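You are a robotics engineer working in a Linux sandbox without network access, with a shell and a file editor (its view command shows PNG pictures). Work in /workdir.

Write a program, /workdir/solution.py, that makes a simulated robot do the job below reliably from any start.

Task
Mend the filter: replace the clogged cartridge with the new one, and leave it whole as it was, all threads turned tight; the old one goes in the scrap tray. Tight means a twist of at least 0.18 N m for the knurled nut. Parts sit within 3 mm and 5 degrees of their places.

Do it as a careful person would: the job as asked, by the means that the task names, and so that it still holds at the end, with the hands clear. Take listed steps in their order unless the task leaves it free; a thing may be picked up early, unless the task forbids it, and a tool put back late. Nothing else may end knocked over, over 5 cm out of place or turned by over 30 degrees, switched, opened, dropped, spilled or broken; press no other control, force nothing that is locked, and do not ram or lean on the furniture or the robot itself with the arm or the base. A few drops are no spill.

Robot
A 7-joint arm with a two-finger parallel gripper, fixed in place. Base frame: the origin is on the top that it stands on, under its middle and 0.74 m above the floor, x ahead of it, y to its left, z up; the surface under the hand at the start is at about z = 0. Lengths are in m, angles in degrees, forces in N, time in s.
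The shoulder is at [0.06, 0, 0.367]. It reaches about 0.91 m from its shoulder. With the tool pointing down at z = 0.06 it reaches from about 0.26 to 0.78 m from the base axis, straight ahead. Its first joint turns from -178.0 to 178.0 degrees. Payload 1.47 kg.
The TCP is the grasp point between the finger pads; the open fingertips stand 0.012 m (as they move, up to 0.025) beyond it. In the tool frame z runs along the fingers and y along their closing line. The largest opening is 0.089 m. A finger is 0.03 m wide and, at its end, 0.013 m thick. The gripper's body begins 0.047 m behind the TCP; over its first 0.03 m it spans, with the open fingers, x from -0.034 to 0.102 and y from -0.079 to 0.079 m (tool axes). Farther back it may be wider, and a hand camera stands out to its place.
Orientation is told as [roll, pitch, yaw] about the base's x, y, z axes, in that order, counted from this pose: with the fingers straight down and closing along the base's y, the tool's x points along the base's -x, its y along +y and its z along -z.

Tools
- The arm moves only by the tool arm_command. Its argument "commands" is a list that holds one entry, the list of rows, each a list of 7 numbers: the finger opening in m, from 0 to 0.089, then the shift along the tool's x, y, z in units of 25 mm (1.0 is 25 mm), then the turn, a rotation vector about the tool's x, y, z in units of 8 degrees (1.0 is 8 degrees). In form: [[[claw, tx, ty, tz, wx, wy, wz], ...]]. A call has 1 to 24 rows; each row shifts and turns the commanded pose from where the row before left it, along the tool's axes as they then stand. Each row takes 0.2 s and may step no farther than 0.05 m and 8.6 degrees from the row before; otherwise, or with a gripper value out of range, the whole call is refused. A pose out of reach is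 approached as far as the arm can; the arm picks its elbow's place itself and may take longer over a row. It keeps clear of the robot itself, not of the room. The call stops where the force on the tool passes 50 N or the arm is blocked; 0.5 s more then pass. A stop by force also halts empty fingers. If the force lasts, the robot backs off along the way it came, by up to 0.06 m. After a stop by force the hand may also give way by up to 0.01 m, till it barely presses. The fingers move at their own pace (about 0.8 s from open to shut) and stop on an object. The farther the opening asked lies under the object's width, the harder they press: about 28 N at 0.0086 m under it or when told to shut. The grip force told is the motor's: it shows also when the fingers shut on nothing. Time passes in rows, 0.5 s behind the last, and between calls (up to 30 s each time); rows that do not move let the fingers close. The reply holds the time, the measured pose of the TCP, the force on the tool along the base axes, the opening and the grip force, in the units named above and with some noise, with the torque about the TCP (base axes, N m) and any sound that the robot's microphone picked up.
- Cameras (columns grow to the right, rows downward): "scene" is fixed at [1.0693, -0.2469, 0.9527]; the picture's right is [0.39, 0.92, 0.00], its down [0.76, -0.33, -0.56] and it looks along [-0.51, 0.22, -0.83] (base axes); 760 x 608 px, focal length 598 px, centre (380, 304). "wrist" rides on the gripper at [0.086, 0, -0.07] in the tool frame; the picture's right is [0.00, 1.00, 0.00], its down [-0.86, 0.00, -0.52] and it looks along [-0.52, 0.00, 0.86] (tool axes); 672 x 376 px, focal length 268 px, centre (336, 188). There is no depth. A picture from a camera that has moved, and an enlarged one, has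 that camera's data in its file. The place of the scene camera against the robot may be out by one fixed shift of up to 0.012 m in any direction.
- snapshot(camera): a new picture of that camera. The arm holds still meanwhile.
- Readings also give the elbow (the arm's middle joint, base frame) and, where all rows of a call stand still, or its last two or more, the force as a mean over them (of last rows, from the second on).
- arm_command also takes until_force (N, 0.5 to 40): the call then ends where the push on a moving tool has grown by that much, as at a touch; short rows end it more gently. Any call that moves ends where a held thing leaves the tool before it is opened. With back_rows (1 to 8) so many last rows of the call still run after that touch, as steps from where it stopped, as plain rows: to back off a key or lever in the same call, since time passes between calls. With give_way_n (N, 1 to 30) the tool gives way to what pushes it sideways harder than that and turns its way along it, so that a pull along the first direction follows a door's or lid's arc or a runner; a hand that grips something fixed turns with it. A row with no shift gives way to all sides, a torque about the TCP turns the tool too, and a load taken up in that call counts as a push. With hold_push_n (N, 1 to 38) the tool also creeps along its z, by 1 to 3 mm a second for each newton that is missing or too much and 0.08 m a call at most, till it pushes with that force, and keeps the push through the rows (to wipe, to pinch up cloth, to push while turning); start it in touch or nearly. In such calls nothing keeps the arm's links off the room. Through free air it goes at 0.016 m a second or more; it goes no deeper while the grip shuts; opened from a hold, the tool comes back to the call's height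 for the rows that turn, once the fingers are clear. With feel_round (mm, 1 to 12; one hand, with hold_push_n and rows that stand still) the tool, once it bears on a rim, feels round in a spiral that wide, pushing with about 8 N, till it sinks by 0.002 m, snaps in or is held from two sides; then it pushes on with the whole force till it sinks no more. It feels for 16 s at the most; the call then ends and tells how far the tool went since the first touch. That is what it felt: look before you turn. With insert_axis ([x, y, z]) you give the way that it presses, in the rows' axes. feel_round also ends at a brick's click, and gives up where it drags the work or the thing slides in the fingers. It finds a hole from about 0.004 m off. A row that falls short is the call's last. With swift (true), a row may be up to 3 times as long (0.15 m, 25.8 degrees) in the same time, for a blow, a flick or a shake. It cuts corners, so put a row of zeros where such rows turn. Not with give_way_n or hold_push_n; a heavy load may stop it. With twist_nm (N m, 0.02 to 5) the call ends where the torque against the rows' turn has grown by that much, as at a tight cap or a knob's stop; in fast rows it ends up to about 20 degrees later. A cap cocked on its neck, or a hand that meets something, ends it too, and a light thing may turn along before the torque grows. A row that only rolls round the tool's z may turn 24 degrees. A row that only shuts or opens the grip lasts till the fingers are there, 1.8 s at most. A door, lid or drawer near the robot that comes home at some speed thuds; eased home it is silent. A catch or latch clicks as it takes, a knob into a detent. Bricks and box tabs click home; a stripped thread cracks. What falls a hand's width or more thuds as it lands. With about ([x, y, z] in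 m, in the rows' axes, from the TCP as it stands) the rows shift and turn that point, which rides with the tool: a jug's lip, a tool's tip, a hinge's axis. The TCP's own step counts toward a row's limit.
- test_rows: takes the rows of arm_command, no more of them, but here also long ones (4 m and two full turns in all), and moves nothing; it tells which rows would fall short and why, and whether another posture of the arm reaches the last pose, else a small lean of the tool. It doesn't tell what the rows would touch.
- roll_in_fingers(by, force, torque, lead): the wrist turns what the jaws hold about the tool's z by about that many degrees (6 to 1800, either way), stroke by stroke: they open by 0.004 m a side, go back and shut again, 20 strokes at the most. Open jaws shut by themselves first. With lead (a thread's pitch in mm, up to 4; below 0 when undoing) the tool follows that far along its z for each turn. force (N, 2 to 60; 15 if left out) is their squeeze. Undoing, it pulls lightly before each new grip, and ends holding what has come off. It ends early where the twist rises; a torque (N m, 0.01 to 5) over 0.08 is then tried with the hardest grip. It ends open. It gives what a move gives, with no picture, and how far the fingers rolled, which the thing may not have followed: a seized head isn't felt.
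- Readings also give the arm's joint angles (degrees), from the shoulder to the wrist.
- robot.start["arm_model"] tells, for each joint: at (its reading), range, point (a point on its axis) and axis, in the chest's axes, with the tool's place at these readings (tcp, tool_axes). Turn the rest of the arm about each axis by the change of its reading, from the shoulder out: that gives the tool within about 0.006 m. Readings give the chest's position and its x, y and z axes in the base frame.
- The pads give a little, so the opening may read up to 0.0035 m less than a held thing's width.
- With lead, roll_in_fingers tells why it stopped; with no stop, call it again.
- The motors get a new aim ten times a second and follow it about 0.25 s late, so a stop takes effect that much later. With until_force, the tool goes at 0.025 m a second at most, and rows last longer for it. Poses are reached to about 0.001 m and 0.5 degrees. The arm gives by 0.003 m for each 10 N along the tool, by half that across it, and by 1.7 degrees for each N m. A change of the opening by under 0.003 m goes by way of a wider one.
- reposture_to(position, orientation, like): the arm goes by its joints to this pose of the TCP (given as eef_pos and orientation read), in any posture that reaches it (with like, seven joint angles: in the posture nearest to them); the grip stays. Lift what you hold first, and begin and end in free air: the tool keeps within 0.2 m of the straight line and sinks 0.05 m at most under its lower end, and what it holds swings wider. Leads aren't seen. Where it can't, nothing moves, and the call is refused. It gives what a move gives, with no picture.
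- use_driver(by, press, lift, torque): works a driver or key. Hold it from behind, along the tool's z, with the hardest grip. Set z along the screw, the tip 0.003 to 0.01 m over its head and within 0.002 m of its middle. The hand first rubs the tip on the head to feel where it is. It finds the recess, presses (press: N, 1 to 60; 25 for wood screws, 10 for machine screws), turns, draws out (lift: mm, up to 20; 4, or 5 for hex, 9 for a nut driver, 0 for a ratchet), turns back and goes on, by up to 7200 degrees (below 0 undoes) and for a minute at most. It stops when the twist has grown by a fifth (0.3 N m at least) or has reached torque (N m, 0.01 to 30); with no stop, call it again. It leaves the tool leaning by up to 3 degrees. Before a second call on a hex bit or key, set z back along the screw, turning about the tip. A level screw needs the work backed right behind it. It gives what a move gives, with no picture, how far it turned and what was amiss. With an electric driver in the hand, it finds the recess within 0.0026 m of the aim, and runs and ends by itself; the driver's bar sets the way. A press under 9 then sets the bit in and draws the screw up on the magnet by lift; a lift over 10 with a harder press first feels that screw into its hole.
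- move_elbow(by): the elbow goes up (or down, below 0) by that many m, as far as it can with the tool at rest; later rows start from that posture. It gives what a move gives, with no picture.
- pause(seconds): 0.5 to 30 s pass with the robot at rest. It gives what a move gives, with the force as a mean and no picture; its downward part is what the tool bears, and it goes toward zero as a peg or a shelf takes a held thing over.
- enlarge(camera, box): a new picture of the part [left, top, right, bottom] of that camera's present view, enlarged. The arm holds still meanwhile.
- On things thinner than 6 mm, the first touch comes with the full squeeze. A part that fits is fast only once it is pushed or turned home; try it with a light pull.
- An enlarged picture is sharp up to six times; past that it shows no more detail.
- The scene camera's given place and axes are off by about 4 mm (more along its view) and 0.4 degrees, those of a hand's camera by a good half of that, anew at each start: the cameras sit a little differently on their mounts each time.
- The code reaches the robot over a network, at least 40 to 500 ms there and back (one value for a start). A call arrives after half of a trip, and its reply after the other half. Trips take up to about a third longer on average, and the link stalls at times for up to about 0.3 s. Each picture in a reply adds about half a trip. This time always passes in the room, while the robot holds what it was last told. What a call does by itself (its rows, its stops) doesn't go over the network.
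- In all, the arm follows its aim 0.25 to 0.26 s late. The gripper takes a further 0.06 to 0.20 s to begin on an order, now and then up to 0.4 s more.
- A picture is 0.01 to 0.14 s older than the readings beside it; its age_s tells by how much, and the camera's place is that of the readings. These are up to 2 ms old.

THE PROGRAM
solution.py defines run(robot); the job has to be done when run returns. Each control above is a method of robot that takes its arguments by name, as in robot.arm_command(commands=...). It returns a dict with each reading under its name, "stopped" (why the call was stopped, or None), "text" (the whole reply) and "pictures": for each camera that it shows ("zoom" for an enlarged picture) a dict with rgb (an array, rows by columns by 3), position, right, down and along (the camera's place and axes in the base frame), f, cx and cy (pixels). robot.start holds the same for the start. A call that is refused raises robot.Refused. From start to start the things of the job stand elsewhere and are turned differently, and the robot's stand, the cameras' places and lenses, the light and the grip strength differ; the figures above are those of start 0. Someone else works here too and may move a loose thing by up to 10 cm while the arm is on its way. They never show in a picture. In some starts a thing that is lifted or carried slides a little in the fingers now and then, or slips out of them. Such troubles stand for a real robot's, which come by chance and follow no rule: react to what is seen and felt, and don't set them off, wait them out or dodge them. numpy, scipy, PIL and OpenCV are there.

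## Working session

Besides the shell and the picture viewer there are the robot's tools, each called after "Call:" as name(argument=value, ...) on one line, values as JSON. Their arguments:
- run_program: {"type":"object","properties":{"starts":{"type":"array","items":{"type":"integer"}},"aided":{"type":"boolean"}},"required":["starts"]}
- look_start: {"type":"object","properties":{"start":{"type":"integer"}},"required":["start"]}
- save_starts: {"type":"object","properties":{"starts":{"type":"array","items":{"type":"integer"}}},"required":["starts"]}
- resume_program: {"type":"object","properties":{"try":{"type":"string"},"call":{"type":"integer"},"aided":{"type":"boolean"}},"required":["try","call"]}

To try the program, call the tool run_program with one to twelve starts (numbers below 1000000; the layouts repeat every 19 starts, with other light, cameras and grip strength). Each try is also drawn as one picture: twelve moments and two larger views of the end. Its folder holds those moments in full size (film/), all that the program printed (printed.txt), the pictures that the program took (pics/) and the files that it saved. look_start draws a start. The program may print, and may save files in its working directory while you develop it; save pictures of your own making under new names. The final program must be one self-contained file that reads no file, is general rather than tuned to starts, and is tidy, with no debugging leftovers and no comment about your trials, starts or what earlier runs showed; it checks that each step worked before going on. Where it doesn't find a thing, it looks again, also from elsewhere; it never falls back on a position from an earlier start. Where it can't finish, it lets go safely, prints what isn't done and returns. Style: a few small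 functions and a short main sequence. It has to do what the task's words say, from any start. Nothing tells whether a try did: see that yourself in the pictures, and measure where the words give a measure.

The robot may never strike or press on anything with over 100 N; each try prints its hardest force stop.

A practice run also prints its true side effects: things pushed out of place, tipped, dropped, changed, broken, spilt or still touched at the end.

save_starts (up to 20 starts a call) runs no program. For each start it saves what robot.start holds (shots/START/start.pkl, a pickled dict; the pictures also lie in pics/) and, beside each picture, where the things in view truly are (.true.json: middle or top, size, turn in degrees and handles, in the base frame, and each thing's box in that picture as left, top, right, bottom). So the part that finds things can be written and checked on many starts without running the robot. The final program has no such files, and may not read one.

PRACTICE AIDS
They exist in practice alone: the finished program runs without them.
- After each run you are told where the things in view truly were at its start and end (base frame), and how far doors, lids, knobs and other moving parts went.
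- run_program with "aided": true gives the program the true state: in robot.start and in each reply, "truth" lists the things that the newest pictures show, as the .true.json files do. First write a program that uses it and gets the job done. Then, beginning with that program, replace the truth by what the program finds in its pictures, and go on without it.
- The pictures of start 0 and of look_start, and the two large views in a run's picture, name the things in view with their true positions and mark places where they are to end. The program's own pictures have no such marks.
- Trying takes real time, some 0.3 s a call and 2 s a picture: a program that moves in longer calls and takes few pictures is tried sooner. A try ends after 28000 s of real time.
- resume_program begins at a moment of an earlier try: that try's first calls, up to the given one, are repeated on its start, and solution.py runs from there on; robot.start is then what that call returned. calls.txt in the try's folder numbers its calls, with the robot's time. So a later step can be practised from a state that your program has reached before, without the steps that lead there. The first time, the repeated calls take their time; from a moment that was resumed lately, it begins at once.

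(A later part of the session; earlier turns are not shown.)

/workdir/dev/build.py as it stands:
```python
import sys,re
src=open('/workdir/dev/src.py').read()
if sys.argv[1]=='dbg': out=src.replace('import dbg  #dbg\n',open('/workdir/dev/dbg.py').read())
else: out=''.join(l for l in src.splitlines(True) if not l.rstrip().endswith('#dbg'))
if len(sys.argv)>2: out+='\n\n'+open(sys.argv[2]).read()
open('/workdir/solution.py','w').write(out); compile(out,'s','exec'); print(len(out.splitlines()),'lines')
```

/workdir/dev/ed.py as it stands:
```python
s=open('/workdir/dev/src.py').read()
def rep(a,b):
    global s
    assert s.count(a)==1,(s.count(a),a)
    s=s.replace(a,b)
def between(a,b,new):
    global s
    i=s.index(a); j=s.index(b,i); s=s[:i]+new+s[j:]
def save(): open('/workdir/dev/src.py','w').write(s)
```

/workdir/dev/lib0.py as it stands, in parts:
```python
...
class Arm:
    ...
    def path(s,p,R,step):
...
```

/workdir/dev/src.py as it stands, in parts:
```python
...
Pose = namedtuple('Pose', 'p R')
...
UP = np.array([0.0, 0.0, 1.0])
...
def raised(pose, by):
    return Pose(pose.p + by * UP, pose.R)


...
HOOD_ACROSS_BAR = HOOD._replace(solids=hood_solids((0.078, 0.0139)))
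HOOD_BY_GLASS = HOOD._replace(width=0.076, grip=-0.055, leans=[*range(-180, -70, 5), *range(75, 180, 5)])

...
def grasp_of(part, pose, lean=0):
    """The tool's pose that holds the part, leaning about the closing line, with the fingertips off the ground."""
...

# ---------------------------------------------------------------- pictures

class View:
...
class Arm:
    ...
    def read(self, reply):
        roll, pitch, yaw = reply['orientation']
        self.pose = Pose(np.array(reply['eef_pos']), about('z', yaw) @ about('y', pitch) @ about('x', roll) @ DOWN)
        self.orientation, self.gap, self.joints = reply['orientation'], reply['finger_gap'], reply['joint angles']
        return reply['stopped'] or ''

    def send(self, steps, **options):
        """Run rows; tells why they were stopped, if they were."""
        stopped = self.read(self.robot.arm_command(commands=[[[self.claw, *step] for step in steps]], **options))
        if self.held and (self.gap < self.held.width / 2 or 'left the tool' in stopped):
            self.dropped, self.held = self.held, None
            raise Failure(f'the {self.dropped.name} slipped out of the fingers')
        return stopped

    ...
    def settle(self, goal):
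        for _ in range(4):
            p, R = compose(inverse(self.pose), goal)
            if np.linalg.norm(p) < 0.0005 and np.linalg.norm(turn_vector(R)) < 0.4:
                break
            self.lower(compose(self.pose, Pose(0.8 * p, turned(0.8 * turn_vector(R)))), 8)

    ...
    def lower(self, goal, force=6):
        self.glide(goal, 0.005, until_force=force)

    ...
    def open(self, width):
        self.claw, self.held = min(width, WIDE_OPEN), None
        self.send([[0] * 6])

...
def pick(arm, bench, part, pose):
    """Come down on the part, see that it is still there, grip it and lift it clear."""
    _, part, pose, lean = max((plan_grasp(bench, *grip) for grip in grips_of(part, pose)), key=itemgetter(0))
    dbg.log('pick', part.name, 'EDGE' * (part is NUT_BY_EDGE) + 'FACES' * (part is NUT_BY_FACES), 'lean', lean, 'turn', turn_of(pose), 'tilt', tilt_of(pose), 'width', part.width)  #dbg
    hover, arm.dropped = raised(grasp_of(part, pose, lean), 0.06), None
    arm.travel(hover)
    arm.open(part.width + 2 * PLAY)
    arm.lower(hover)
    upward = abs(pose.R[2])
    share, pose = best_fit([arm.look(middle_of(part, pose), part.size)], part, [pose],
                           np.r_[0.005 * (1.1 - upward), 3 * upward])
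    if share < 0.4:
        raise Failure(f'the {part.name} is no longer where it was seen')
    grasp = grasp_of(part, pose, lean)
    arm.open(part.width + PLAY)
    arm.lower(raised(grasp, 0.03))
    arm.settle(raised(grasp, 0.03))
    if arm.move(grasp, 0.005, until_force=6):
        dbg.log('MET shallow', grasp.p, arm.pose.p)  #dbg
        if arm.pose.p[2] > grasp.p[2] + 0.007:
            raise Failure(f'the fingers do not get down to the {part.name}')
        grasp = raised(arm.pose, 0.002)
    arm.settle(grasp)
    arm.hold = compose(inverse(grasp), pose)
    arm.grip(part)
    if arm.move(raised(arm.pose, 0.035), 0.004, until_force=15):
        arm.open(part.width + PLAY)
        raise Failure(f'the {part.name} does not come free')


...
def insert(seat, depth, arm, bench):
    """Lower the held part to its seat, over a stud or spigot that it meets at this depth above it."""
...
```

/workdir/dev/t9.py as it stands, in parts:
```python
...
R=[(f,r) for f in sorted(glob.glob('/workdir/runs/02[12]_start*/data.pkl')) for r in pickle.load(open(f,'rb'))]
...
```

```bash
cd /workdir; for s in 87 94 97 99; do echo "=== $s"; grep -hE "=====|!!|DROPPED|found|pick |place |set down|MET|FAILED|feel|push|touch|BADGRIP|short" runs/043_start$s/log.txt | grep -v "tool went" | cut -c1-150 | awk '/take_the_hood_off/{f=1} f' | grep -A60 -m1 "DROP " | head -75; done
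```

```text
=== 87
 655.2 !! DROP hood [0.375 0.4032 0.2026] 4 35
 658.3 DROPPED {('fil', (0.364, 0.413, 0.093), 6)}
 658.3 !! RETRY test drop [0.3646 0.4203 0.2307]
 673.4 found hood [0.3656 0.412 0.0804] tilt 0 yaw -224.9
 687.3 pick hood  lean 0 turn 81.66 tilt 0 width 0.026
 711.0 place hood [0.204 0.384 0.095] tilt 0 turn -110
 731.7 set down hood 0.005
 748.0 found hood [0.2011 0.3877 0.0475] tilt 0 yaw -220.3
 748.0 ===== scrap_the_clogged_cartridge
 760.1 found clogged cartridge [0.3724 0.4046 0.0672] tilt 0 yaw -135.1
 771.0 pick clogged cartridge  lean 0 turn -7.232 tilt 0 width 0.05
 802.1 place clogged cartridge [0.5386 0.5861 0.0741] tilt 15 turn 10.12
 820.8 set down clogged cartridge 0.0041
 838.2 found clogged cartridge [0.5538 0.6038 0.0398] tilt 0 yaw -3.696
 850.9 ===== put_the_new_cartridge_in
 893.5 found new cartridge [0.2313 0.2951 0.0351] tilt 0 yaw 2.536
 904.3 pick new cartridge  lean -5 turn -97.33 tilt 0 width 0.05
 956.7 touch new cartridge 0.408 [0.167 0.0835]
 974.0 found new cartridge [0.3753 0.403 0.0659] tilt 0 yaw -131.1
 974.0 ===== put_the_hood_on
 986.0 found hood [0.2009 0.3878 0.0475] tilt 0 yaw -220.3
 996.9 pick hood  lean -5 turn -110.3 tilt 0 width 0.026
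1032.4 !! DROP hood [0.207 0.3886 0.2123] 7 33
1035.4 DROPPED {('fil', (0.112, 0.345, 0.038), 89)}
1035.4 !! RETRY test drop [0.2007 0.3731 0.2427]
1106.8 found hood [0.1225 0.3388 0.039] tilt 90 yaw -209.8
1129.1 pick hood  lean 75 turn 63.58 tilt 90 width 0.026
1147.3 MET [0.0588 0.3694 0.0843] [0.0597 0.3697 0.0998] {'until_force': 6} [91 12 4 149 -64 26 7]
1147.3 !! RETRY the hand met something on its way [0.0597 0.3697 0.0998]
1147.3 trace bring > take > pick > lower > glide
1162.7 found hood [0.1228 0.3387 0.0385] tilt 90 yaw -209.9
1182.2 pick hood  lean 75 turn 63.52 tilt 90 width 0.076
1187.9 short [0.1174 0.336 0.2] [0.1136 0.3384 0.2025] [82 -16 8 159 -39 34 -26]
1210.9 place hood [0.1934 0.4021 0.1016] tilt 15 turn 78.36
1222.3 !! LANDING hood 0.059
1222.3 place hood [0.2651 0.2818 0.1016] tilt 15 turn 98.01
1240.6 set down hood -0.0013
1433.2 FAILED put_the_hood_on the hood is not to be seen
=== 94
 704.5 !! DROP hood [0.5284 0.063 0.2735] 14 25
 707.6 DROPPED {('fil', (0.533, 0.316, 0.052), 138)}
 707.6 !! RETRY test drop [0.5227 0.0806 0.303]
 774.2 found hood [0.5345 0.3245 0.0612] tilt 138.5 yaw -115.1
 774.2 ===== scrap_the_clogged_cartridge
 793.8 found clogged cartridge [0.5495 0.0199 0.0653] tilt 0 yaw -176.7
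 804.6 pick clogged cartridge  lean 0 turn -2.586 tilt 0 width 0.05
 827.5 place clogged cartridge [0.8108 0.0651 0.0741] tilt 15 turn 20.24
 830.5 !! DROP clogged [0.5497 0.02 0.1907] 5 34
 833.3 DROPPED {('clo', (0.593, 0.092, 0.03), 99)}
 833.3 !! RETRY test drop [0.5659 0.0279 0.1961]
 912.5 found clogged cartridge [0.5925 0.0929 0.0302] tilt 90 yaw -117.1
 932.2 pick clogged cartridge  lean 90 turn 50.15 tilt 90 width 0.05
 962.7 place clogged cartridge [0.7049 0.1342 0.025] tilt 90 turn -86.95
 977.8 set down clogged cartridge 0.0059
 994.7 found clogged cartridge [0.6931 0.1693 0.0258] tilt 90 yaw -255.9
1013.9 pick clogged cartridge  lean -90 turn -93.91 tilt 90 width 0.05
1044.0 place clogged cartridge [0.7152 0.0107 0.025] tilt 90 turn -83.02
1058.5 set down clogged cartridge 0.0002
1075.1 found clogged cartridge [0.7238 -0.0237 0.0253] tilt 90 yaw -262.2
1094.2 pick clogged cartridge  lean 70 turn -77.19 tilt 90 width 0.05
1126.9 place clogged cartridge [0.7073 0.177 0.0741] tilt 15 turn 79.24
1143.2 set down clogged cartridge -0.0006
1164.2 found clogged cartridge [0.708 0.1543 0.0352] tilt 0 yaw 4.115
1184.9 pick clogged cartridge  lean 0 turn 0.7181 tilt 0 width 0.05
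1208.1 place clogged cartridge [0.813 0.083 0.0741] tilt 15 turn 0
1222.6 set down clogged cartridge 0.0043
1239.7 found clogged cartridge [0.8382 0.0883 0.0399] tilt 0 yaw 2.667
1251.8 ===== put_the_new_cartridge_in
1298.5 found new cartridge [0.3695 0.0789 0.0358] tilt 0 yaw 5.27
1309.0 pick new cartridge  lean 0 turn 15.98 tilt 0 width 0.05
1341.1 !! DROP new [0.5219 0.0344 0.2458] 22 25
1344.1 DROPPED {('new', (0.491, 0.111, 0.025), 90)}
1344.1 !! RETRY test drop [0.5122 0.0505 0.253]
1403.9 found new cartridge [0.4903 0.1112 0.0253] tilt 90 yaw -220.9
1416.0 pick new cartridge  lean 70 turn 120.7 tilt 90 width 0.05
1446.7 place new cartridge [0.7047 0.1535 0.0741] tilt 15 turn -29.61
1464.2 set down new cartridge -0.0006
1483.6 found new cartridge [0.6837 0.1608 0.0357] tilt 0 yaw 1.342
1495.7 pick new cartridge  lean 0 turn 6.886 tilt 0 width 0.05
1546.1 touch new cartridge 0.029 [0.3915 -0.8583]
1563.1 found new cartridge [0.5498 0.0199 0.0655] tilt 0 yaw -177.1
1563.1 ===== put_the_hood_on
1574.0 found hood [0.5341 0.3239 0.0609] tilt 139.1 yaw -115.2
1592.4 pick hood  lean 140 turn -147.4 tilt 139.1 width 0.076
1617.0 place hood [0.7265 -0.071 0.038] tilt 90 turn -76
1638.5 set down hood 0.0058
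1655.2 found hood [0.7184 -0.0192 0.038] tilt 90 yaw -267.6
1674.0 pick hood  lean 65 turn -81.8 tilt 90 width 0.026
1705.1 place hood [0.7242 0.0116 0.1016] tilt 15 turn 69
1722.8 set down hood -0.0007
1744.7 found hood [0.7123 -0.0214 0.0475] tilt 0 yaw 69.45
1758.1 pick hood  lean 0 turn 71.33 tilt 0 width 0.026
1783.4 !! DROP hood [0.6721 -0.0096 0.2732] 11 23
1786.6 DROPPED {('fil', (0.798, -0.483, -0.702), 89)}
1786.6 !! RETRY test drop [0.6662 -0.0271 0.3017]
1973.5 FAILED put_the_hood_on the hood is not to be seen
=== 97
 669.0 !! DROP hood [0.4497 0.1642 0.2732] 24 31
 672.1 DROPPED {('fil', (0.257, 0.181, 0.06), 180)}
 672.1 !! RETRY test drop [0.4459 0.1832 0.3029]
 743.9 found hood [0.2572 0.18 0.0723] tilt 180 yaw -38.28
 743.9 ===== scrap_the_clogged_cartridge
 755.6 found clogged cartridge [0.5501 0.2797 0.0658] tilt 0 yaw -175.3
 766.9 pick clogged cartridge  lean 0 turn -29.65 tilt 0 width 0.05
 796.4 place clogged cartridge [0.285 0.327 0.07] tilt 0 turn -60
 806.0 !! DROP clogged [0.3191 0.3306 0.2258] 34 38
 809.2 DROPPED {('clo', (0.334, 0.325, 0.039), 0)}
 809.2 !! RETRY test drop [0.3299 0.3169 0.2299]
 905.0 found clogged cartridge [0.3337 0.3245 0.0393] tilt 0 yaw -0.7411
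 917.6 ===== put_the_new_cartridge_in
1009.0 found new cartridge [0.7315 0.2721 0.0351] tilt 0 yaw 3.045
1020.2 pick new cartridge  lean 10 turn -39.02 tilt 0 width 0.05
1072.1 touch new cartridge -0.4981 [0.4897 -0.0398]
1089.7 found new cartridge [0.5504 0.2792 0.0655] tilt 0 yaw -183.5
1089.7 ===== put_the_hood_on
1103.0 found hood [0.2576 0.1797 0.0725] tilt 180 yaw -38.28
1115.7 pick hood  lean 150 turn -80.58 tilt 180 width 0.076
1146.9 place hood [0.3972 0.0845 0.038] tilt 90 turn -102.6
1164.2 set down hood 0.0136
1182.7 found hood [0.3945 0.1362 0.038] tilt 90 yaw -89.07
1202.5 pick hood  lean -105 turn 76.11 tilt 90 width 0.076
1233.0 place hood [0.3951 0.2137 0.038] tilt 90 turn -106.8
1253.5 set down hood 0
1270.7 found hood [0.4097 0.1667 0.0387] tilt 90 yaw -254.5
1292.8 pick hood  lean 65 turn 73.29 tilt 90 width 0.026
1322.8 place hood [0.4043 0.1917 0.1016] tilt 15 turn 78.24
1336.1 set down hood 0.0003
1410.8 found hood [0.4119 0.1565 0.0475] tilt 0 yaw -244.5
1422.2 pick hood  lean 10 turn 91.5 tilt 0 width 0.026
1452.2 !! DROP hood [0.4109 0.1574 0.1431] 2 24
1455.3 DROPPED {('fil', (0.259, 0.195, 0.059), 161)}
1455.3 !! RETRY test drop [0.4304 0.158 0.1728]
1530.2 found hood [0.2605 0.1906 0.0714] tilt 160.4 yaw 22.37
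1552.1 pick hood  lean 150 turn -24.2 tilt 160.4 width 0.076
1567.0 MET [0.2698 0.1886 0.1179] [0.2704 0.1884 0.1366] {'until_force': 6} [29 10 -1 143 23 60 -17]
1567.0 !! RETRY the hand met something on its way [0.2704 0.1884 0.1366]
1567.0 trace bring > take > pick > lower > glide
1584.9 found hood [0.2543 0.1936 0.0708] tilt 161.3 yaw 21.78
1605.4 pick hood  lean 150 turn -25.83 tilt 161.3 width 0.076
1620.6 MET [0.2616 0.191 0.1185] [0.2625 0.1911 0.1322] {'until_force': 6} [29 7 0 146 24 55 -16]
1620.6 !! RETRY the hand met something on its way [0.2625 0.1911 0.1322]
1620.6 trace bring > take > pick > lower > glide
1638.7 found hood [0.2457 0.2016 0.0711] tilt 161.1 yaw 17.3
1660.2 pick hood  lean 175 turn -32.57 tilt 161.1 width 0.076
1678.2 MET shallow [0.2476 0.195 0.0932] [0.2479 0.1958 0.1178]
1678.2 !! RETRY the fingers do not get down to the hood [0.2479 0.1958 0.1178]
1696.9 found hood [0.2393 0.2137 0.0709] tilt 160.6 yaw 15.63
1717.7 pick hood  lean -180 turn -37.02 tilt 160.6 width 0.076
1733.0 MET [0.2459 0.2076 0.123] [0.2471 0.2084 0.1298] {'until_force': 6} [35 -9 8 167 52 26 -21]
1733.0 !! RETRY the hand met something on its way [0.2471 0.2084 0.1298]
1733.0 trace bring > take > pick > lower > glide
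1751.0 found hood [0.2392 0.2185 0.0716] tilt 160.9 yaw 14.69
1772.0 pick hood  lean -180 turn -38.63 tilt 160.9 width 0.076
1791.3 MET shallow [0.2462 0.2127 0.0932] [0.2463 0.2121 0.1176]
1791.3 !! RETRY the fingers do not get down to the hood [0.2463 0.2121 0.1176]
1809.4 found hood [0.2293 0.2278 0.0711] tilt 161 yaw 17.35
1830.8 pick hood  lean 150 turn -38.31 tilt 161 width 0.076
1846.6 MET [0.2368 0.2243 0.1184] [0.2387 0.2244 0.1321] {'until_force': 6} [30 6 5 148 31 52 -12]
=== 99
 878.7 !! DROP new [0.55 0.0201 0.2458] 20 20
 881.7 DROPPED {('new', (0.577, 0.035, 0.072), 24)}
 881.7 !! RETRY test drop [0.5678 0.0179 0.2504]
 956.9 found new cartridge [0.5809 0.0393 0.0694] tilt 12.45 yaw -2.75
 969.2 pick new cartridge  lean 0 turn -4.263 tilt 0 width 0.05
 979.0 !! RETRY the new cartridge is no longer where it was seen [0.5902 0.0395 0.1699]
 994.1 found new cartridge [0.5807 0.0378 0.0691] tilt 12.88 yaw -1.46
1006.5 pick new cartridge  lean 0 turn -4.273 tilt 0 width 0.05
1016.4 !! RETRY the new cartridge is no longer where it was seen [0.5898 0.042 0.1673]
1031.3 found new cartridge [0.5784 0.0365 0.0707] tilt 18.63 yaw -2.582
1043.6 pick new cartridge  lean -10 turn 16.87 tilt 18.63 width 0.05
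1064.7 MET shallow [0.5923 0.0421 0.1096] [0.593 0.0418 0.1356]
1064.7 !! RETRY the fingers do not get down to the new cartridge [0.593 0.0418 0.1356]
1081.1 found new cartridge [0.5768 0.0348 0.0724] tilt 23.47 yaw 1.294
1092.0 pick new cartridge  lean 20 turn 24.68 tilt 23.47 width 0.05
1104.5 MET [0.5871 0.0401 0.1423] [0.5887 0.0406 0.1668] {'until_force': 6} [-1 26 6 110 -5 48 -21]
1104.5 !! RETRY the hand met something on its way [0.5887 0.0406 0.1668]
1104.5 trace bring > take > pick > lower > glide
1118.8 found new cartridge [0.577 0.0349 0.0729] tilt 23.43 yaw 3.671
1129.9 pick new cartridge  lean 20 turn 22.39 tilt 23.43 width 0.05
1142.2 MET [0.5871 0.0403 0.1426] [0.5852 0.0398 0.1638] {'until_force': 6} [0 25 5 111 -5 46 -18]
1142.2 !! RETRY the hand met something on its way [0.5852 0.0398 0.1638]
1142.2 trace bring > take > pick > lower > glide
1157.2 found new cartridge [0.5769 0.0349 0.0723] tilt 23.44 yaw 8.49
1168.2 pick new cartridge  lean -20 turn -157.5 tilt 23.44 width 0.05
1186.1 MET [0.5868 0.0404 0.1421] [0.5859 0.0397 0.1655] {'until_force': 6} [13 25 -9 111 3 47 156]
1186.1 !! RETRY the hand met something on its way [0.5859 0.0397 0.1655]
1186.1 trace bring > take > pick > lower > glide
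1201.6 found new cartridge [0.5769 0.0349 0.0728] tilt 23.43 yaw 10.68
1212.7 pick new cartridge  lean 20 turn 24.65 tilt 23.43 width 0.05
1226.4 MET [0.587 0.0401 0.1421] [0.5859 0.0415 0.1669] {'until_force': 6} [-0 25 5 111 -4 47 -22]
1226.4 !! RETRY the hand met something on its way [0.5859 0.0415 0.1669]
1226.4 trace bring > take > pick > lower > glide
1241.3 found new cartridge [0.5768 0.0348 0.0727] tilt 23.48 yaw 8.167
1252.1 pick new cartridge  lean -20 turn -157.8 tilt 23.48 width 0.05
1270.1 MET [0.5869 0.0403 0.1422] [0.5861 0.0416 0.166] {'until_force': 6} [14 25 -9 111 3 47 156]
1270.1 !! RETRY the hand met something on its way [0.5861 0.0416 0.166]
1270.1 trace bring > take > pick > lower > glide
1285.5 found new cartridge [0.5769 0.0349 0.0725] tilt 23.45 yaw 4.183
1296.4 pick new cartridge  lean 20 turn 22.88 tilt 23.45 width 0.05
1310.5 MET [0.5869 0.04 0.1422] [0.5871 0.0403 0.1661] {'until_force': 6} [0 25 5 111 -5 47 -19]
1310.5 !! RETRY the hand met something on its way [0.5871 0.0403 0.1661]
1310.5 trace bring > take > pick > lower > glide
1325.0 found new cartridge [0.5766 0.0348 0.072] tilt 23.47 yaw 5.834
1336.0 pick new cartridge  lean -20 turn -155.5 tilt 23.47 width 0.05
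1354.0 MET [0.5873 0.0402 0.142] [0.5878 0.0408 0.1664] {'until_force': 6} [13 26 -9 110 4 47 154]
1354.0 !! RETRY the hand met something on its way [0.5878 0.0408 0.1664]
1354.0 trace bring > take > pick > lower > glide
1369.5 found new cartridge [0.5768 0.0349 0.0726] tilt 23.52 yaw -0.1441
1380.3 pick new cartridge  lean 20 turn 23.28 tilt 23.52 width 0.05
1394.0 MET [0.587 0.0401 0.1423] [0.5871 0.0406 0.1663] {'until_force': 6} [0 25 5 111 -5 47 -19]
1394.0 !! RETRY the hand met something on its way [0.5871 0.0406 0.1663]
1394.0 trace bring > take > pick > lower > glide
1408.9 found new cartridge [0.5768 0.0349 0.0722] tilt 23.48 yaw -4.304
1419.7 pick new cartridge  lean -5 turn 14.72 tilt 23.48 width 0.05
1433.5 MET [0.5915 0.0424 0.1384] [0.5915 0.0423 0.1502] {'until_force': 6} [8 47 -0 77 -8 84 -7]
1433.5 !! RETRY the hand met something on its way [0.5915 0.0423 0.1502]
1433.5 trace bring > take > pick > lower > glide
1449.0 found new cartridge [0.5768 0.0349 0.0725] tilt 23.51 yaw -2.404
1459.8 pick new cartridge  lean -20 turn -154.3 tilt 23.51 width 0.05
1477.3 MET [0.5871 0.04 0.1421] [0.5904 0.0412 0.1668] {'until_force': 6} [14 26 -10 110 5 48 151]
```

View /workdir/runs/043_start99/film.png

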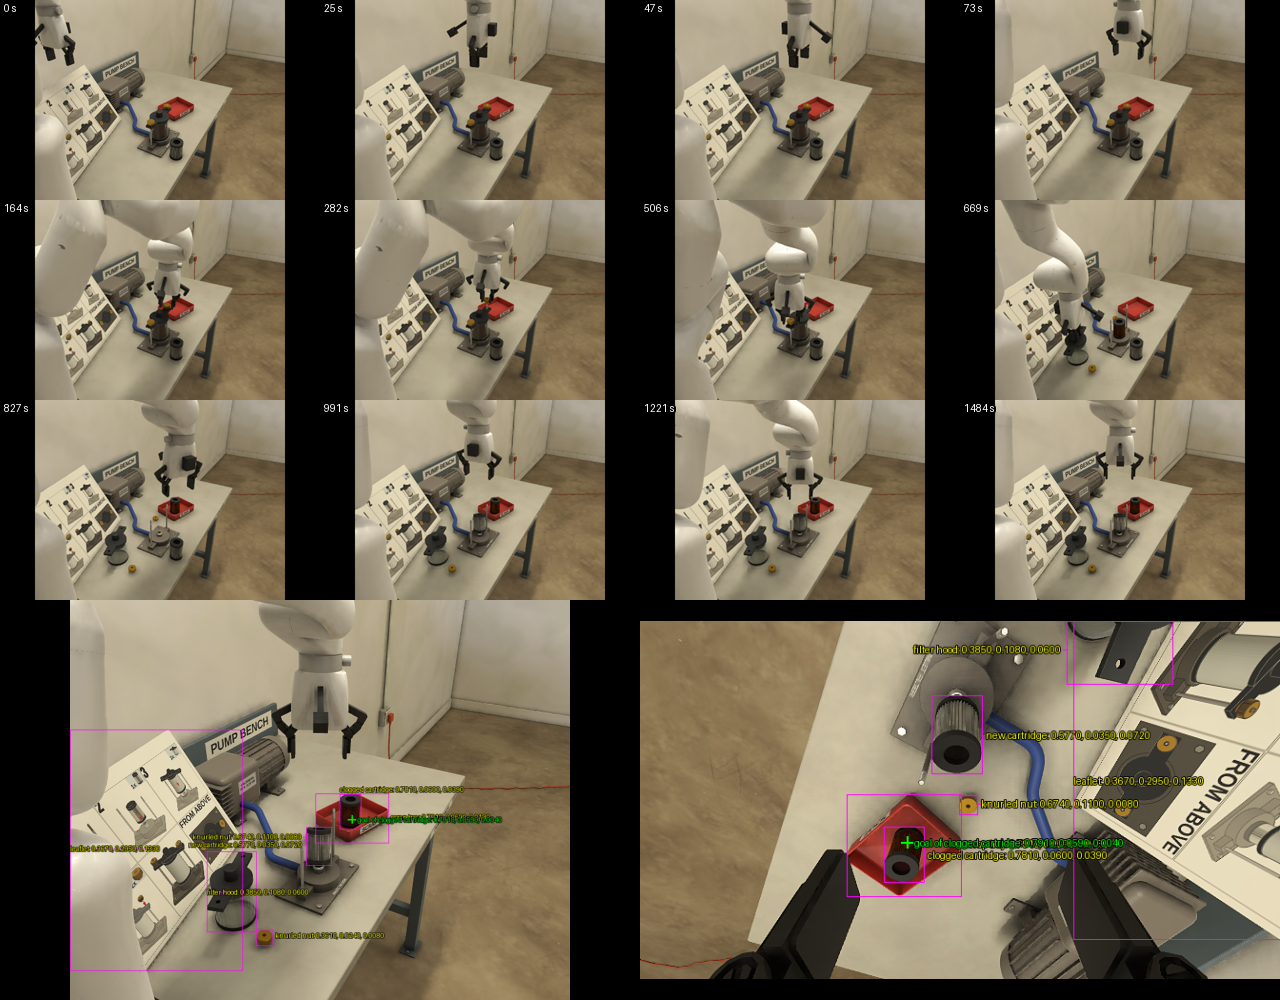

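View /workdir/runs/043_start97/film.png

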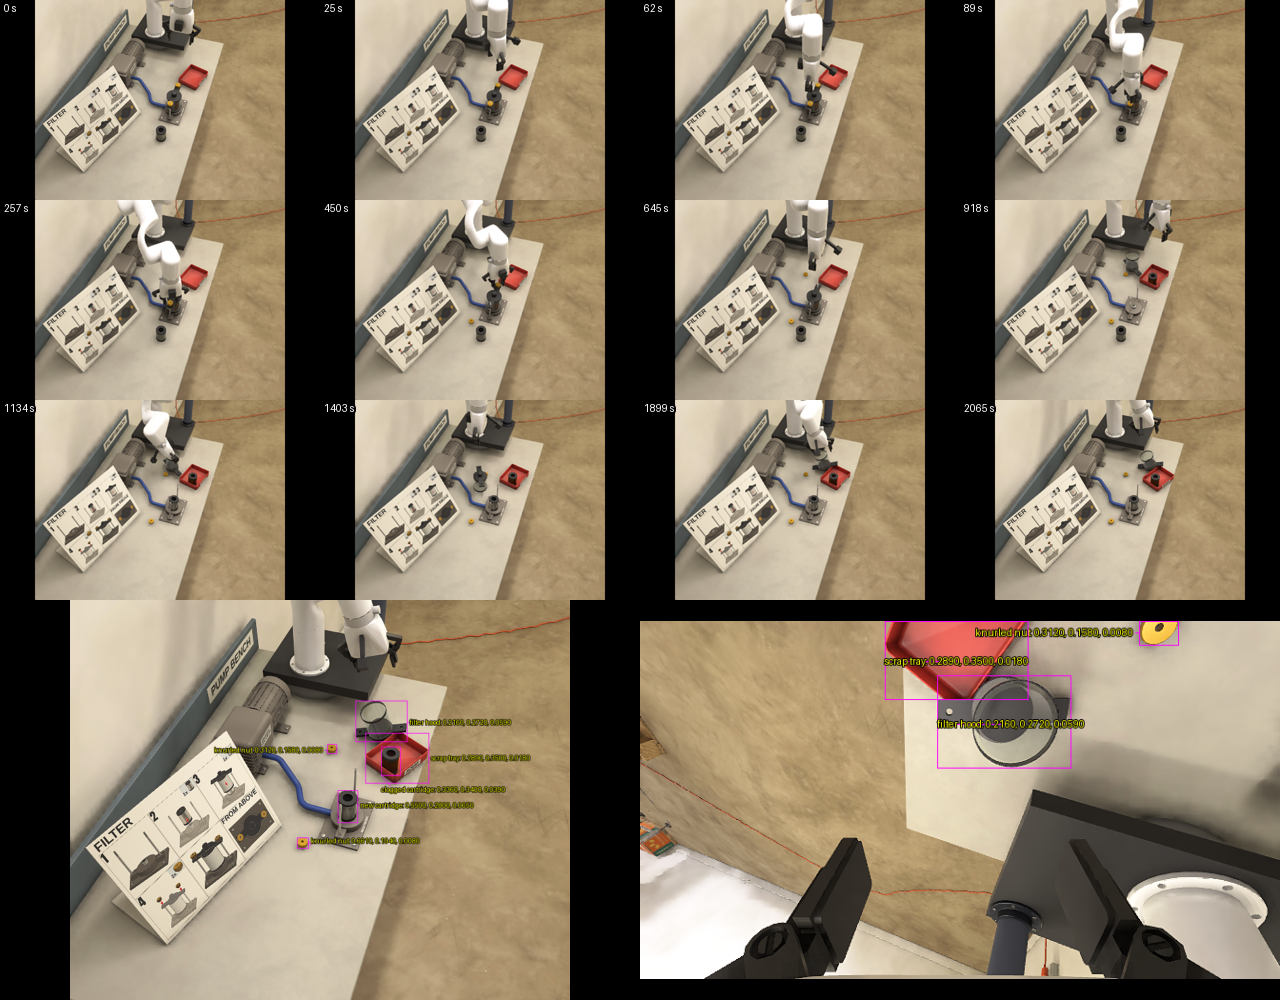

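```bash
cd /workdir && for d in runs/0[0-4]*_start*; do [ -f $d/log.txt ] || continue; n=$(grep -c "slipped out" $d/log.txt); if [ $n -gt 0 ]; then echo "$d staged=$(grep -c 'DROP ' $d/log.txt) :: $(grep -h 'slipped out' $d/log.txt | grep RETRY | sed 's/.*RETRY the //; s/ slipped out of the fingers//' | awk '{printf "%s; ", $0}' | cut -c1-260)"; fi; done 2>/dev/null | tail -50
```

```text
runs/019_start2 staged=0 :: 
runs/019_start3 staged=0 :: 
runs/020_start0 staged=0 :: 
runs/020_start10 staged=0 :: 
runs/020_start7 staged=0 :: 
runs/021_start3 staged=5 :: 
runs/022_start31 staged=8 :: 
runs/024_start42 staged=0 :: nut [0.7097 -0.0605 0.0531]; 
runs/024_start45 staged=0 :: hood [0.2037 -0.325 0.1846]; hood [0.2034 -0.3239 0.2585]; 
runs/024_start47 staged=0 :: nut [0.7073 0.0727 0.198]; 
runs/027_start46 staged=0 :: nut [0.1924 0.4065 0.1986]; 
runs/027_start48 staged=0 :: nut [0.1672 0.3485 0.1669]; 
runs/027_start50 staged=0 :: nut [0.3841 0.3414 0.1839]; nut [0.4099 0.5039 0.1476]; 
runs/027_start52 staged=0 :: hood [0.4231 -0.0847 0.275]; 
runs/029_start57 staged=5 :: hood [0.6675 0.1298 0.2642]; hood [0.7093 0.1079 0.1582]; 
runs/031_start57 staged=6 :: nut [0.4672 0.2044 0.1987]; nut [0.7163 -0.0523 0.0662]; 
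runs/031_start58 staged=9 :: nut [0.2239 0.3902 0.2185]; 
runs/032_start63 staged=0 :: hood [0.4135 0.3669 0.4004]; 
runs/032_start69 staged=0 :: hood [0.3832 0.4563 0.2936]; nut [0.3604 0.538 0.1987]; nut [0.3258 0.4924 0.1853]; nut [0.3847 0.5505 0.1638]; nut [0.3949 0.5427 0.2147]; 
runs/032_start70 staged=0 :: new cartridge [0.5947 0.2016 0.2458]; nut [0.6119 0.1777 0.1976]; nut [0.719 0.047 0.2059]; 
runs/033_start74 staged=0 :: nut [0.4178 0.0229 0.1665]; 
runs/035_start83 staged=0 :: nut [0.2873 -0.3844 0.0529]; nut [0.116 -0.3633 0.0846]; 
runs/037_start102 staged=4 :: new cartridge [0.1052 -0.4012 0.1988]; new cartridge [0.154 -0.4441 0.2503]; 
runs/037_start105 staged=3 :: hood [0.1979 0.3554 0.2725]; 
runs/037_start111 staged=2 :: nut [0.071 -0.5714 0.1195]; 
runs/038_start110 staged=0 :: 
runs/039_start100 staged=0 :: nut [0.5576 0.5269 0.064]; 
runs/039_start105 staged=0 :: nut [0.1064 0.3675 0.0652]; 
runs/039_start109 staged=0 :: nut [0.5398 -0.2883 0.0645]; 
runs/039_start110 staged=0 :: nut [0.1728 -0.1854 0.1657]; 
runs/042_start93 staged=3 :: hood [0.4086 -0.0329 0.084]; hood [0.4359 -0.0349 0.1691]; nut [0.6476 0.1048 0.0632]; nut [0.6461 0.1054 0.1883]; nut [0.4404 0.0248 0.1968]; 
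```

View /workdir/runs/043_start87/film.png

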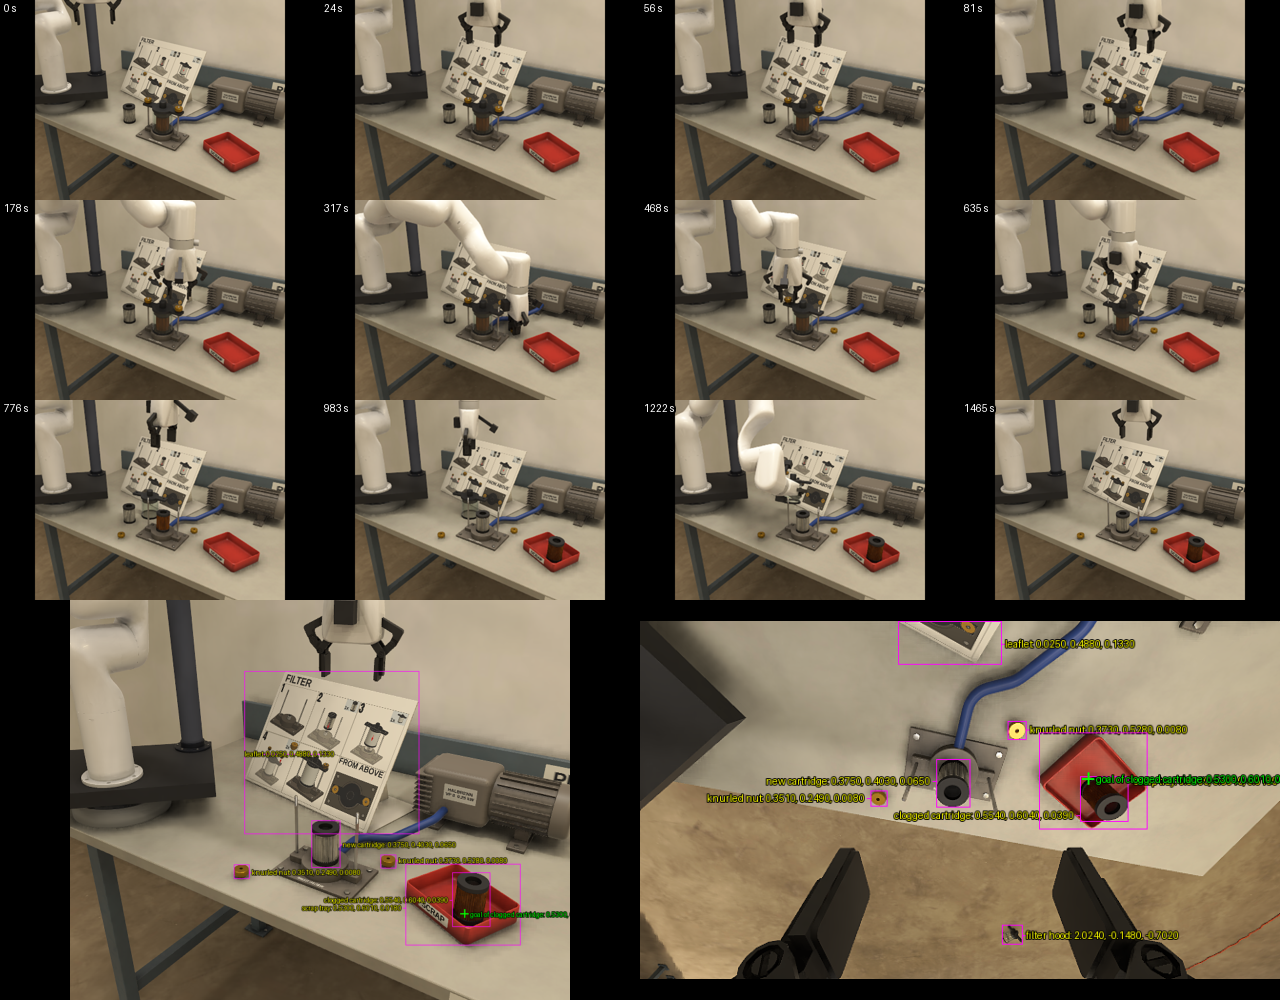

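```bash
cd /workdir && python3 - <<'E'
import sys; sys.path.insert(0,'dev')
from ed import *
rep("leans=[*range(-180, -70, 5), *range(75, 180, 5)])","leans=[*range(-180, -70, 5), *range(80, 180, 5)])")
rep('''# ---------------------------------------------------------------- pictures
''','''def above(grasp, by):
    """The tool's pose moved up parallel to the pads, so that they clear a part that stands askew."""
    return Pose(grasp.p + by * (UP - grasp.R[2, 1] * grasp.R[:, 1]), grasp.R)


# ---------------------------------------------------------------- pictures
''')
rep("hover, arm.dropped = raised(grasp_of(part, pose, lean), 0.06), None","hover, arm.dropped = above(grasp_of(part, pose, lean), 0.06), None")
rep('''    arm.lower(raised(grasp, 0.03))
    arm.settle(raised(grasp, 0.03))
''','''    arm.lower(above(grasp, 0.03))
    arm.settle(above(grasp, 0.03))
''')
save()
E
cp dev/src.py dev/src_v8.py; python3 dev/build.py final; awk 'length>120' solution.py | wc -l; grep -n "dbg\|truth" solution.py; python3 -m pyflakes solution.py 2>&1 | head; python3 -c "import ast;ast.parse(open('solution.py').read())"; cp solution.py dev/final_v8.py
```

```text
1177 lines
0
python3.13: No module named pyflakes
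```

Call:
run_program(starts=[113,114,115,116,117,118,119,120,121,122,123,124])

```text
start 113: the program ran to its end; ended at 1751 s after 654 calls; force stops 0; side effects: none; picture: runs/044_start113/film.png
truly, at the start (base frame, m): new cartridge middle [0.37, 0.078, 0.035], turned 80.0 degrees; filter hood middle [0.55, 0.02, 0.09], turned 0.0 degrees; knurled nut middle [0.486, 0.02, 0.133], turned 0.0 degrees; knurled nut middle [0.614, 0.02, 0.133], turned 0.0 degrees; clogged cartridge middle [0.55, 0.02, 0.065], turned 0.0 degrees; scrap tray top [0.823, 0.085, 0.004], turned -35.0 degrees
truly, at the end (base frame, m): new cartridge middle [0.551, 0.02, 0.065], turned -174.0 degrees; filter hood middle [0.551, 0.02, 0.09], turned 0.0 degrees; knurled nut middle [0.486, 0.02, 0.133], turned -143.0 degrees; knurled nut middle [0.614, 0.02, 0.133], turned 159.0 degrees; clogged cartridge middle [0.838, 0.084, 0.039], turned 3.0 degrees; scrap tray top [0.823, 0.085, 0.004], turned -35.0 degrees; leaflet middle [0.268, 0.339, 0.133], turned -2.0 degrees; scrap tray middle [0.823, 0.085, 0.018], turned -35.0 degrees
The filter is mended.

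start 114: the program ran to its end; ended at 1865 s after 661 calls; force stops 0; side effects: none; picture: runs/044_start114/film.png
truly, at the start (base frame, m): new cartridge middle [0.699, -0.058, 0.035], turned -28.0 degrees; filter hood middle [0.55, 0.02, 0.09], turned 0.0 degrees; knurled nut middle [0.486, 0.02, 0.133], turned 0.0 degrees; knurled nut middle [0.614, 0.02, 0.133], turned 0.0 degrees; clogged cartridge middle [0.55, 0.02, 0.065], turned 0.0 degrees; scrap tray top [0.847, -0.001, 0.004], turned 14.0 degrees
truly, at the end (base frame, m): new cartridge middle [0.551, 0.02, 0.065], turned -16.0 degrees; filter hood middle [0.55, 0.021, 0.09], turned 0.0 degrees; knurled nut middle [0.486, 0.02, 0.133], turned 48.0 degrees; knurled nut middle [0.614, 0.02, 0.133], turned -142.0 degrees; clogged cartridge middle [0.861, 0.014, 0.039], turned 0.0 degrees; scrap tray top [0.847, -0.001, 0.004], turned 14.0 degrees
The filter is mended.

start 115: the program ran to its end; ended at 1851 s after 729 calls; force stops 0; side effects: none; picture: runs/044_start115/film.png
truly, at the start (base frame, m): new cartridge middle [0.321, 0.238, 0.035], turned 0.0 degrees; filter hood middle [0.41, 0.368, 0.09], turned 45.0 degrees; knurled nut middle [0.365, 0.322, 0.133], turned 45.0 degrees; knurled nut middle [0.455, 0.413, 0.133], turned 45.0 degrees; clogged cartridge middle [0.41, 0.368, 0.065], turned 45.0 degrees; scrap tray top [0.51, 0.54, 0.004], turned 55.0 degrees; scrap tray middle [0.51, 0.54, 0.018], turned 55.0 degrees
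truly, at the end (base frame, m): new cartridge middle [0.41, 0.368, 0.065], turned 69.0 degrees; filter hood middle [0.41, 0.368, 0.09], turned 45.0 degrees; knurled nut middle [0.365, 0.322, 0.133], turned 129.0 degrees; knurled nut middle [0.455, 0.413, 0.133], turned 1.0 degrees; clogged cartridge middle [0.495, 0.546, 0.039], turned 41.0 degrees; scrap tray top [0.51, 0.541, 0.004], turned 55.0 degrees; scrap tray middle [0.51, 0.541, 0.018], turned 55.0 degrees
Trying again: the fingers did not get the new cartridge.
The filter is mended.

start 116: the program ran to its end; ended at 2024 s after 722 calls; force stops 0; side effects: none; picture: runs/044_start116/film.png
truly, at the start (base frame, m): new cartridge middle [0.731, 0.273, 0.035], turned 35.0 degrees; filter hood middle [0.55, 0.28, 0.09], turned -180.0 degrees; knurled nut middle [0.614, 0.28, 0.133], turned -180.0 degrees; knurled nut middle [0.486, 0.28, 0.133], turned -180.0 degrees; clogged cartridge middle [0.55, 0.28, 0.065], turned -180.0 degrees; scrap tray top [0.288, 0.32, 0.004], turned 165.0 degrees; leaflet middle [0.794, -0.032, 0.133], turned 163.0 degrees
truly, at the end (base frame, m): new cartridge middle [0.551, 0.281, 0.065], turned 55.0 degrees; filter hood middle [0.549, 0.281, 0.09], turned 180.0 degrees; knurled nut middle [0.614, 0.28, 0.133], turned 19.0 degrees; knurled nut middle [0.486, 0.28, 0.133], turned 41.0 degrees; clogged cartridge middle [0.286, 0.305, 0.039], turned -66.0 degrees; scrap tray top [0.288, 0.32, 0.004], turned 165.0 degrees; scrap tray middle [0.288, 0.32, 0.018], turned 165.0 degrees
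Trying again: the nut is no longer where it was seen.
Trying again: the hand met something on its way.
The filter is mended.

start 117: the program ran to its end; ended at 1953 s after 743 calls; force stops 0; side effects: none; picture: runs/044_start117/film.png
truly, at the start (base frame, m): new cartridge middle [0.303, 0.066, 0.035], turned 38.0 degrees; filter hood middle [0.45, 0.02, 0.09], turned 0.0 degrees; knurled nut middle [0.386, 0.02, 0.133], turned 0.0 degrees; knurled nut middle [0.514, 0.02, 0.133], turned 0.0 degrees; clogged cartridge middle [0.45, 0.02, 0.065], turned 0.0 degrees; scrap tray top [0.635, 0.057, 0.004], turned 0.0 degrees
truly, at the end (base frame, m): new cartridge middle [0.45, 0.019, 0.065], turned -102.0 degrees; filter hood middle [0.45, 0.02, 0.09], turned 0.0 degrees; knurled nut middle [0.386, 0.02, 0.133], turned -81.0 degrees; knurled nut middle [0.514, 0.02, 0.133], turned 169.0 degrees; clogged cartridge middle [0.646, 0.06, 0.039], turned 6.0 degrees; scrap tray top [0.635, 0.057, 0.004], turned 0.0 degrees; scrap tray middle [0.635, 0.057, 0.018], turned 0.0 degrees; leaflet middle [0.274, 0.371, 0.133], turned 4.0 degrees
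Trying again: the fingers did not get the nut.
The filter is mended.

start 118: the program ran to its end; ended at 2002 s after 762 calls; force stops 0; side effects: none; picture: runs/044_start118/film.png
truly, at the start (base frame, m): new cartridge middle [0.504, -0.08, 0.035], turned 82.0 degrees; filter hood middle [0.55, 0.02, 0.09], turned 0.0 degrees; knurled nut middle [0.486, 0.02, 0.133], turned 0.0 degrees; knurled nut middle [0.614, 0.02, 0.133], turned 0.0 degrees; clogged cartridge middle [0.55, 0.02, 0.065], turned 0.0 degrees; scrap tray top [0.79, 0.059, 0.004], turned -18.0 degrees; leaflet middle [0.367, 0.295, 0.133], turned 14.0 degrees
truly, at the end (base frame, m): new cartridge middle [0.551, 0.02, 0.065], turned 176.0 degrees; filter hood middle [0.551, 0.021, 0.09], turned 0.0 degrees; knurled nut middle [0.486, 0.02, 0.133], turned -75.0 degrees; knurled nut middle [0.614, 0.02, 0.133], turned 128.0 degrees; clogged cartridge middle [0.782, 0.06, 0.039], turned 4.0 degrees; scrap tray top [0.79, 0.059, 0.004], turned -18.0 degrees; leaflet middle [0.367, 0.295, 0.133], turned 14.0 degrees; scrap tray middle [0.79, 0.059, 0.018], turned -18.0 degrees
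Trying again: the nut is no longer where it was seen.
The filter is mended.

start 119: the program ran to its end; ended at 2271 s after 834 calls; force stops 0; side effects: none; picture: runs/044_start119/film.png
truly, at the start (base frame, m): new cartridge middle [0.46, 0.339, 0.035], turned 171.0 degrees; filter hood middle [0.332, 0.375, 0.09], turned -135.0 degrees; knurled nut middle [0.378, 0.42, 0.133], turned -135.0 degrees; knurled nut middle [0.287, 0.33, 0.133], turned -135.0 degrees; clogged cartridge middle [0.332, 0.375, 0.065], turned -135.0 degrees; scrap tray top [0.301, 0.167, 0.004], turned -139.0 degrees; scrap tray middle [0.301, 0.167, 0.018], turned -139.0 degrees
truly, at the end (base frame, m): new cartridge middle [0.333, 0.376, 0.065], turned -134.0 degrees; filter hood middle [0.332, 0.376, 0.09], turned -135.0 degrees; knurled nut middle [0.378, 0.42, 0.133], turned -4.0 degrees; knurled nut middle [0.287, 0.33, 0.133], turned 87.0 degrees; clogged cartridge middle [0.297, 0.15, 0.039], turned 172.0 degrees; scrap tray top [0.301, 0.167, 0.004], turned -139.0 degrees; scrap tray middle [0.301, 0.167, 0.018], turned -139.0 degrees
Trying again: the hood slipped out of the fingers.
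The filter is mended.

start 120: the program ran to its end; ended at 1692 s after 624 calls; force stops 0; side effects: none; picture: runs/044_start120/film.png
truly, at the start (base frame, m): new cartridge middle [0.554, 0.417, 0.035], turned -154.0 degrees; filter hood middle [0.403, 0.375, 0.09], turned -135.0 degrees; knurled nut middle [0.448, 0.42, 0.133], turned -135.0 degrees; knurled nut middle [0.358, 0.33, 0.133], turned -135.0 degrees; clogged cartridge middle [0.403, 0.375, 0.065], turned -135.0 degrees; scrap tray top [0.283, 0.165, 0.004], turned -114.0 degrees
truly, at the end (base frame, m): new cartridge middle [0.404, 0.375, 0.065], turned -150.0 degrees; filter hood middle [0.402, 0.375, 0.09], turned -135.0 degrees; knurled nut middle [0.448, 0.42, 0.133], turned 53.0 degrees; knurled nut middle [0.358, 0.33, 0.133], turned -90.0 degrees; clogged cartridge middle [0.274, 0.143, 0.039], turned 134.0 degrees; scrap tray top [0.283, 0.165, 0.004], turned -114.0 degrees; scrap tray middle [0.283, 0.165, 0.018], turned -114.0 degrees
The filter is mended.

start 121: the program ran to its end; ended at 1912 s after 651 calls; force stops 0; side effects: none; picture: runs/044_start121/film.png
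truly, at the start (base frame, m): new cartridge middle [0.087, -0.379, 0.035], turned -81.0 degrees; filter hood middle [0.262, -0.516, 0.09], turned -45.0 degrees; knurled nut middle [0.216, -0.471, 0.133], turned -45.0 degrees; knurled nut middle [0.307, -0.561, 0.133], turned -45.0 degrees; clogged cartridge middle [0.262, -0.516, 0.065], turned -45.0 degrees; scrap tray top [0.469, -0.641, 0.004], turned -25.0 degrees; leaflet middle [0.356, -0.204, 0.133], turned -44.0 degrees
truly, at the end (base frame, m): new cartridge middle [0.262, -0.517, 0.065], turned 1.0 degrees; filter hood middle [0.261, -0.517, 0.09], turned -45.0 degrees; knurled nut middle [0.216, -0.471, 0.133], turned 147.0 degrees; knurled nut middle [0.307, -0.561, 0.133], turned -44.0 degrees; clogged cartridge middle [0.467, -0.631, 0.039], turned -46.0 degrees; scrap tray top [0.469, -0.642, 0.004], turned -25.0 degrees; scrap tray middle [0.469, -0.642, 0.018], turned -25.0 degrees; leaflet middle [0.356, -0.204, 0.133], turned -44.0 degrees
Trying again: the nut slipped out of the fingers.
The filter is mended.

start 122: the program ran to its end; ended at 2007 s after 716 calls; force stops 0; side effects: none; picture: runs/044_start122/film.png
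truly, at the start (base frame, m): new cartridge middle [0.253, 0.281, 0.035], turned 178.0 degrees; filter hood middle [0.375, 0.403, 0.09], turned 45.0 degrees; knurled nut middle [0.33, 0.358, 0.133], turned 45.0 degrees; knurled nut middle [0.42, 0.448, 0.133], turned 45.0 degrees; clogged cartridge middle [0.375, 0.403, 0.065], turned 45.0 degrees; scrap tray top [0.509, 0.575, 0.004], turned 45.0 degrees; leaflet middle [-0.082, 0.469, 0.133], turned 41.0 degrees
truly, at the end (base frame, m): new cartridge middle [0.376, 0.403, 0.065], turned -128.0 degrees; filter hood middle [0.373, 0.403, 0.09], turned 45.0 degrees; knurled nut middle [0.33, 0.358, 0.133], turned 130.0 degrees; knurled nut middle [0.42, 0.448, 0.133], turned 134.0 degrees; clogged cartridge middle [0.505, 0.57, 0.039], turned 52.0 degrees; scrap tray top [0.509, 0.575, 0.004], turned 45.0 degrees; scrap tray middle [0.509, 0.575, 0.018], turned 45.0 degrees
The filter is mended.

start 123: the program ran to its end; ended at 1802 s after 645 calls; force stops 0; side effects: none; picture: runs/044_start123/film.png
truly, at the start (base frame, m): new cartridge middle [0.713, 0.205, 0.035], turned -26.0 degrees; filter hood middle [0.55, 0.18, 0.09], turned -180.0 degrees; knurled nut middle [0.614, 0.18, 0.133], turned -180.0 degrees; knurled nut middle [0.486, 0.18, 0.133], turned -180.0 degrees; clogged cartridge middle [0.55, 0.18, 0.065], turned -180.0 degrees; scrap tray top [0.286, 0.225, 0.004], turned -163.0 degrees; scrap tray middle [0.286, 0.225, 0.018], turned -163.0 degrees
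truly, at the end (base frame, m): new cartridge middle [0.551, 0.18, 0.065], turned -35.0 degrees; filter hood middle [0.551, 0.181, 0.09], turned 180.0 degrees; knurled nut middle [0.614, 0.18, 0.133], turned -123.0 degrees; knurled nut middle [0.486, 0.18, 0.133], turned -110.0 degrees; clogged cartridge middle [0.282, 0.221, 0.039], turned 135.0 degrees; scrap tray top [0.286, 0.225, 0.004], turned -163.0 degrees; scrap tray middle [0.286, 0.225, 0.018], turned -163.0 degrees
The filter is mended.

start 124: the program ran to its end; ended at 1857 s after 651 calls; force stops 0; side effects: none; picture: runs/044_start124/film.png
truly, at the start (base frame, m): new cartridge middle [0.264, 0.114, 0.035], turned -106.0 degrees; filter hood middle [0.339, 0.297, 0.09], turned 45.0 degrees; knurled nut middle [0.294, 0.252, 0.133], turned 45.0 degrees; knurled nut middle [0.385, 0.342, 0.133], turned 45.0 degrees; clogged cartridge middle [0.339, 0.297, 0.065], turned 45.0 degrees; scrap tray top [0.443, 0.557, 0.004], turned 55.0 degrees; leaflet middle [-0.105, 0.415, 0.133], turned 40.0 degrees
truly, at the end (base frame, m): new cartridge middle [0.34, 0.297, 0.065], turned -80.0 degrees; filter hood middle [0.339, 0.298, 0.09], turned 45.0 degrees; knurled nut middle [0.294, 0.252, 0.133], turned -175.0 degrees; knurled nut middle [0.385, 0.342, 0.133], turned -109.0 degrees; clogged cartridge middle [0.444, 0.562, 0.039], turned 56.0 degrees; scrap tray top [0.443, 0.558, 0.004], turned 55.0 degrees; scrap tray middle [0.443, 0.558, 0.018], turned 55.0 degrees
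The filter is mended.
```

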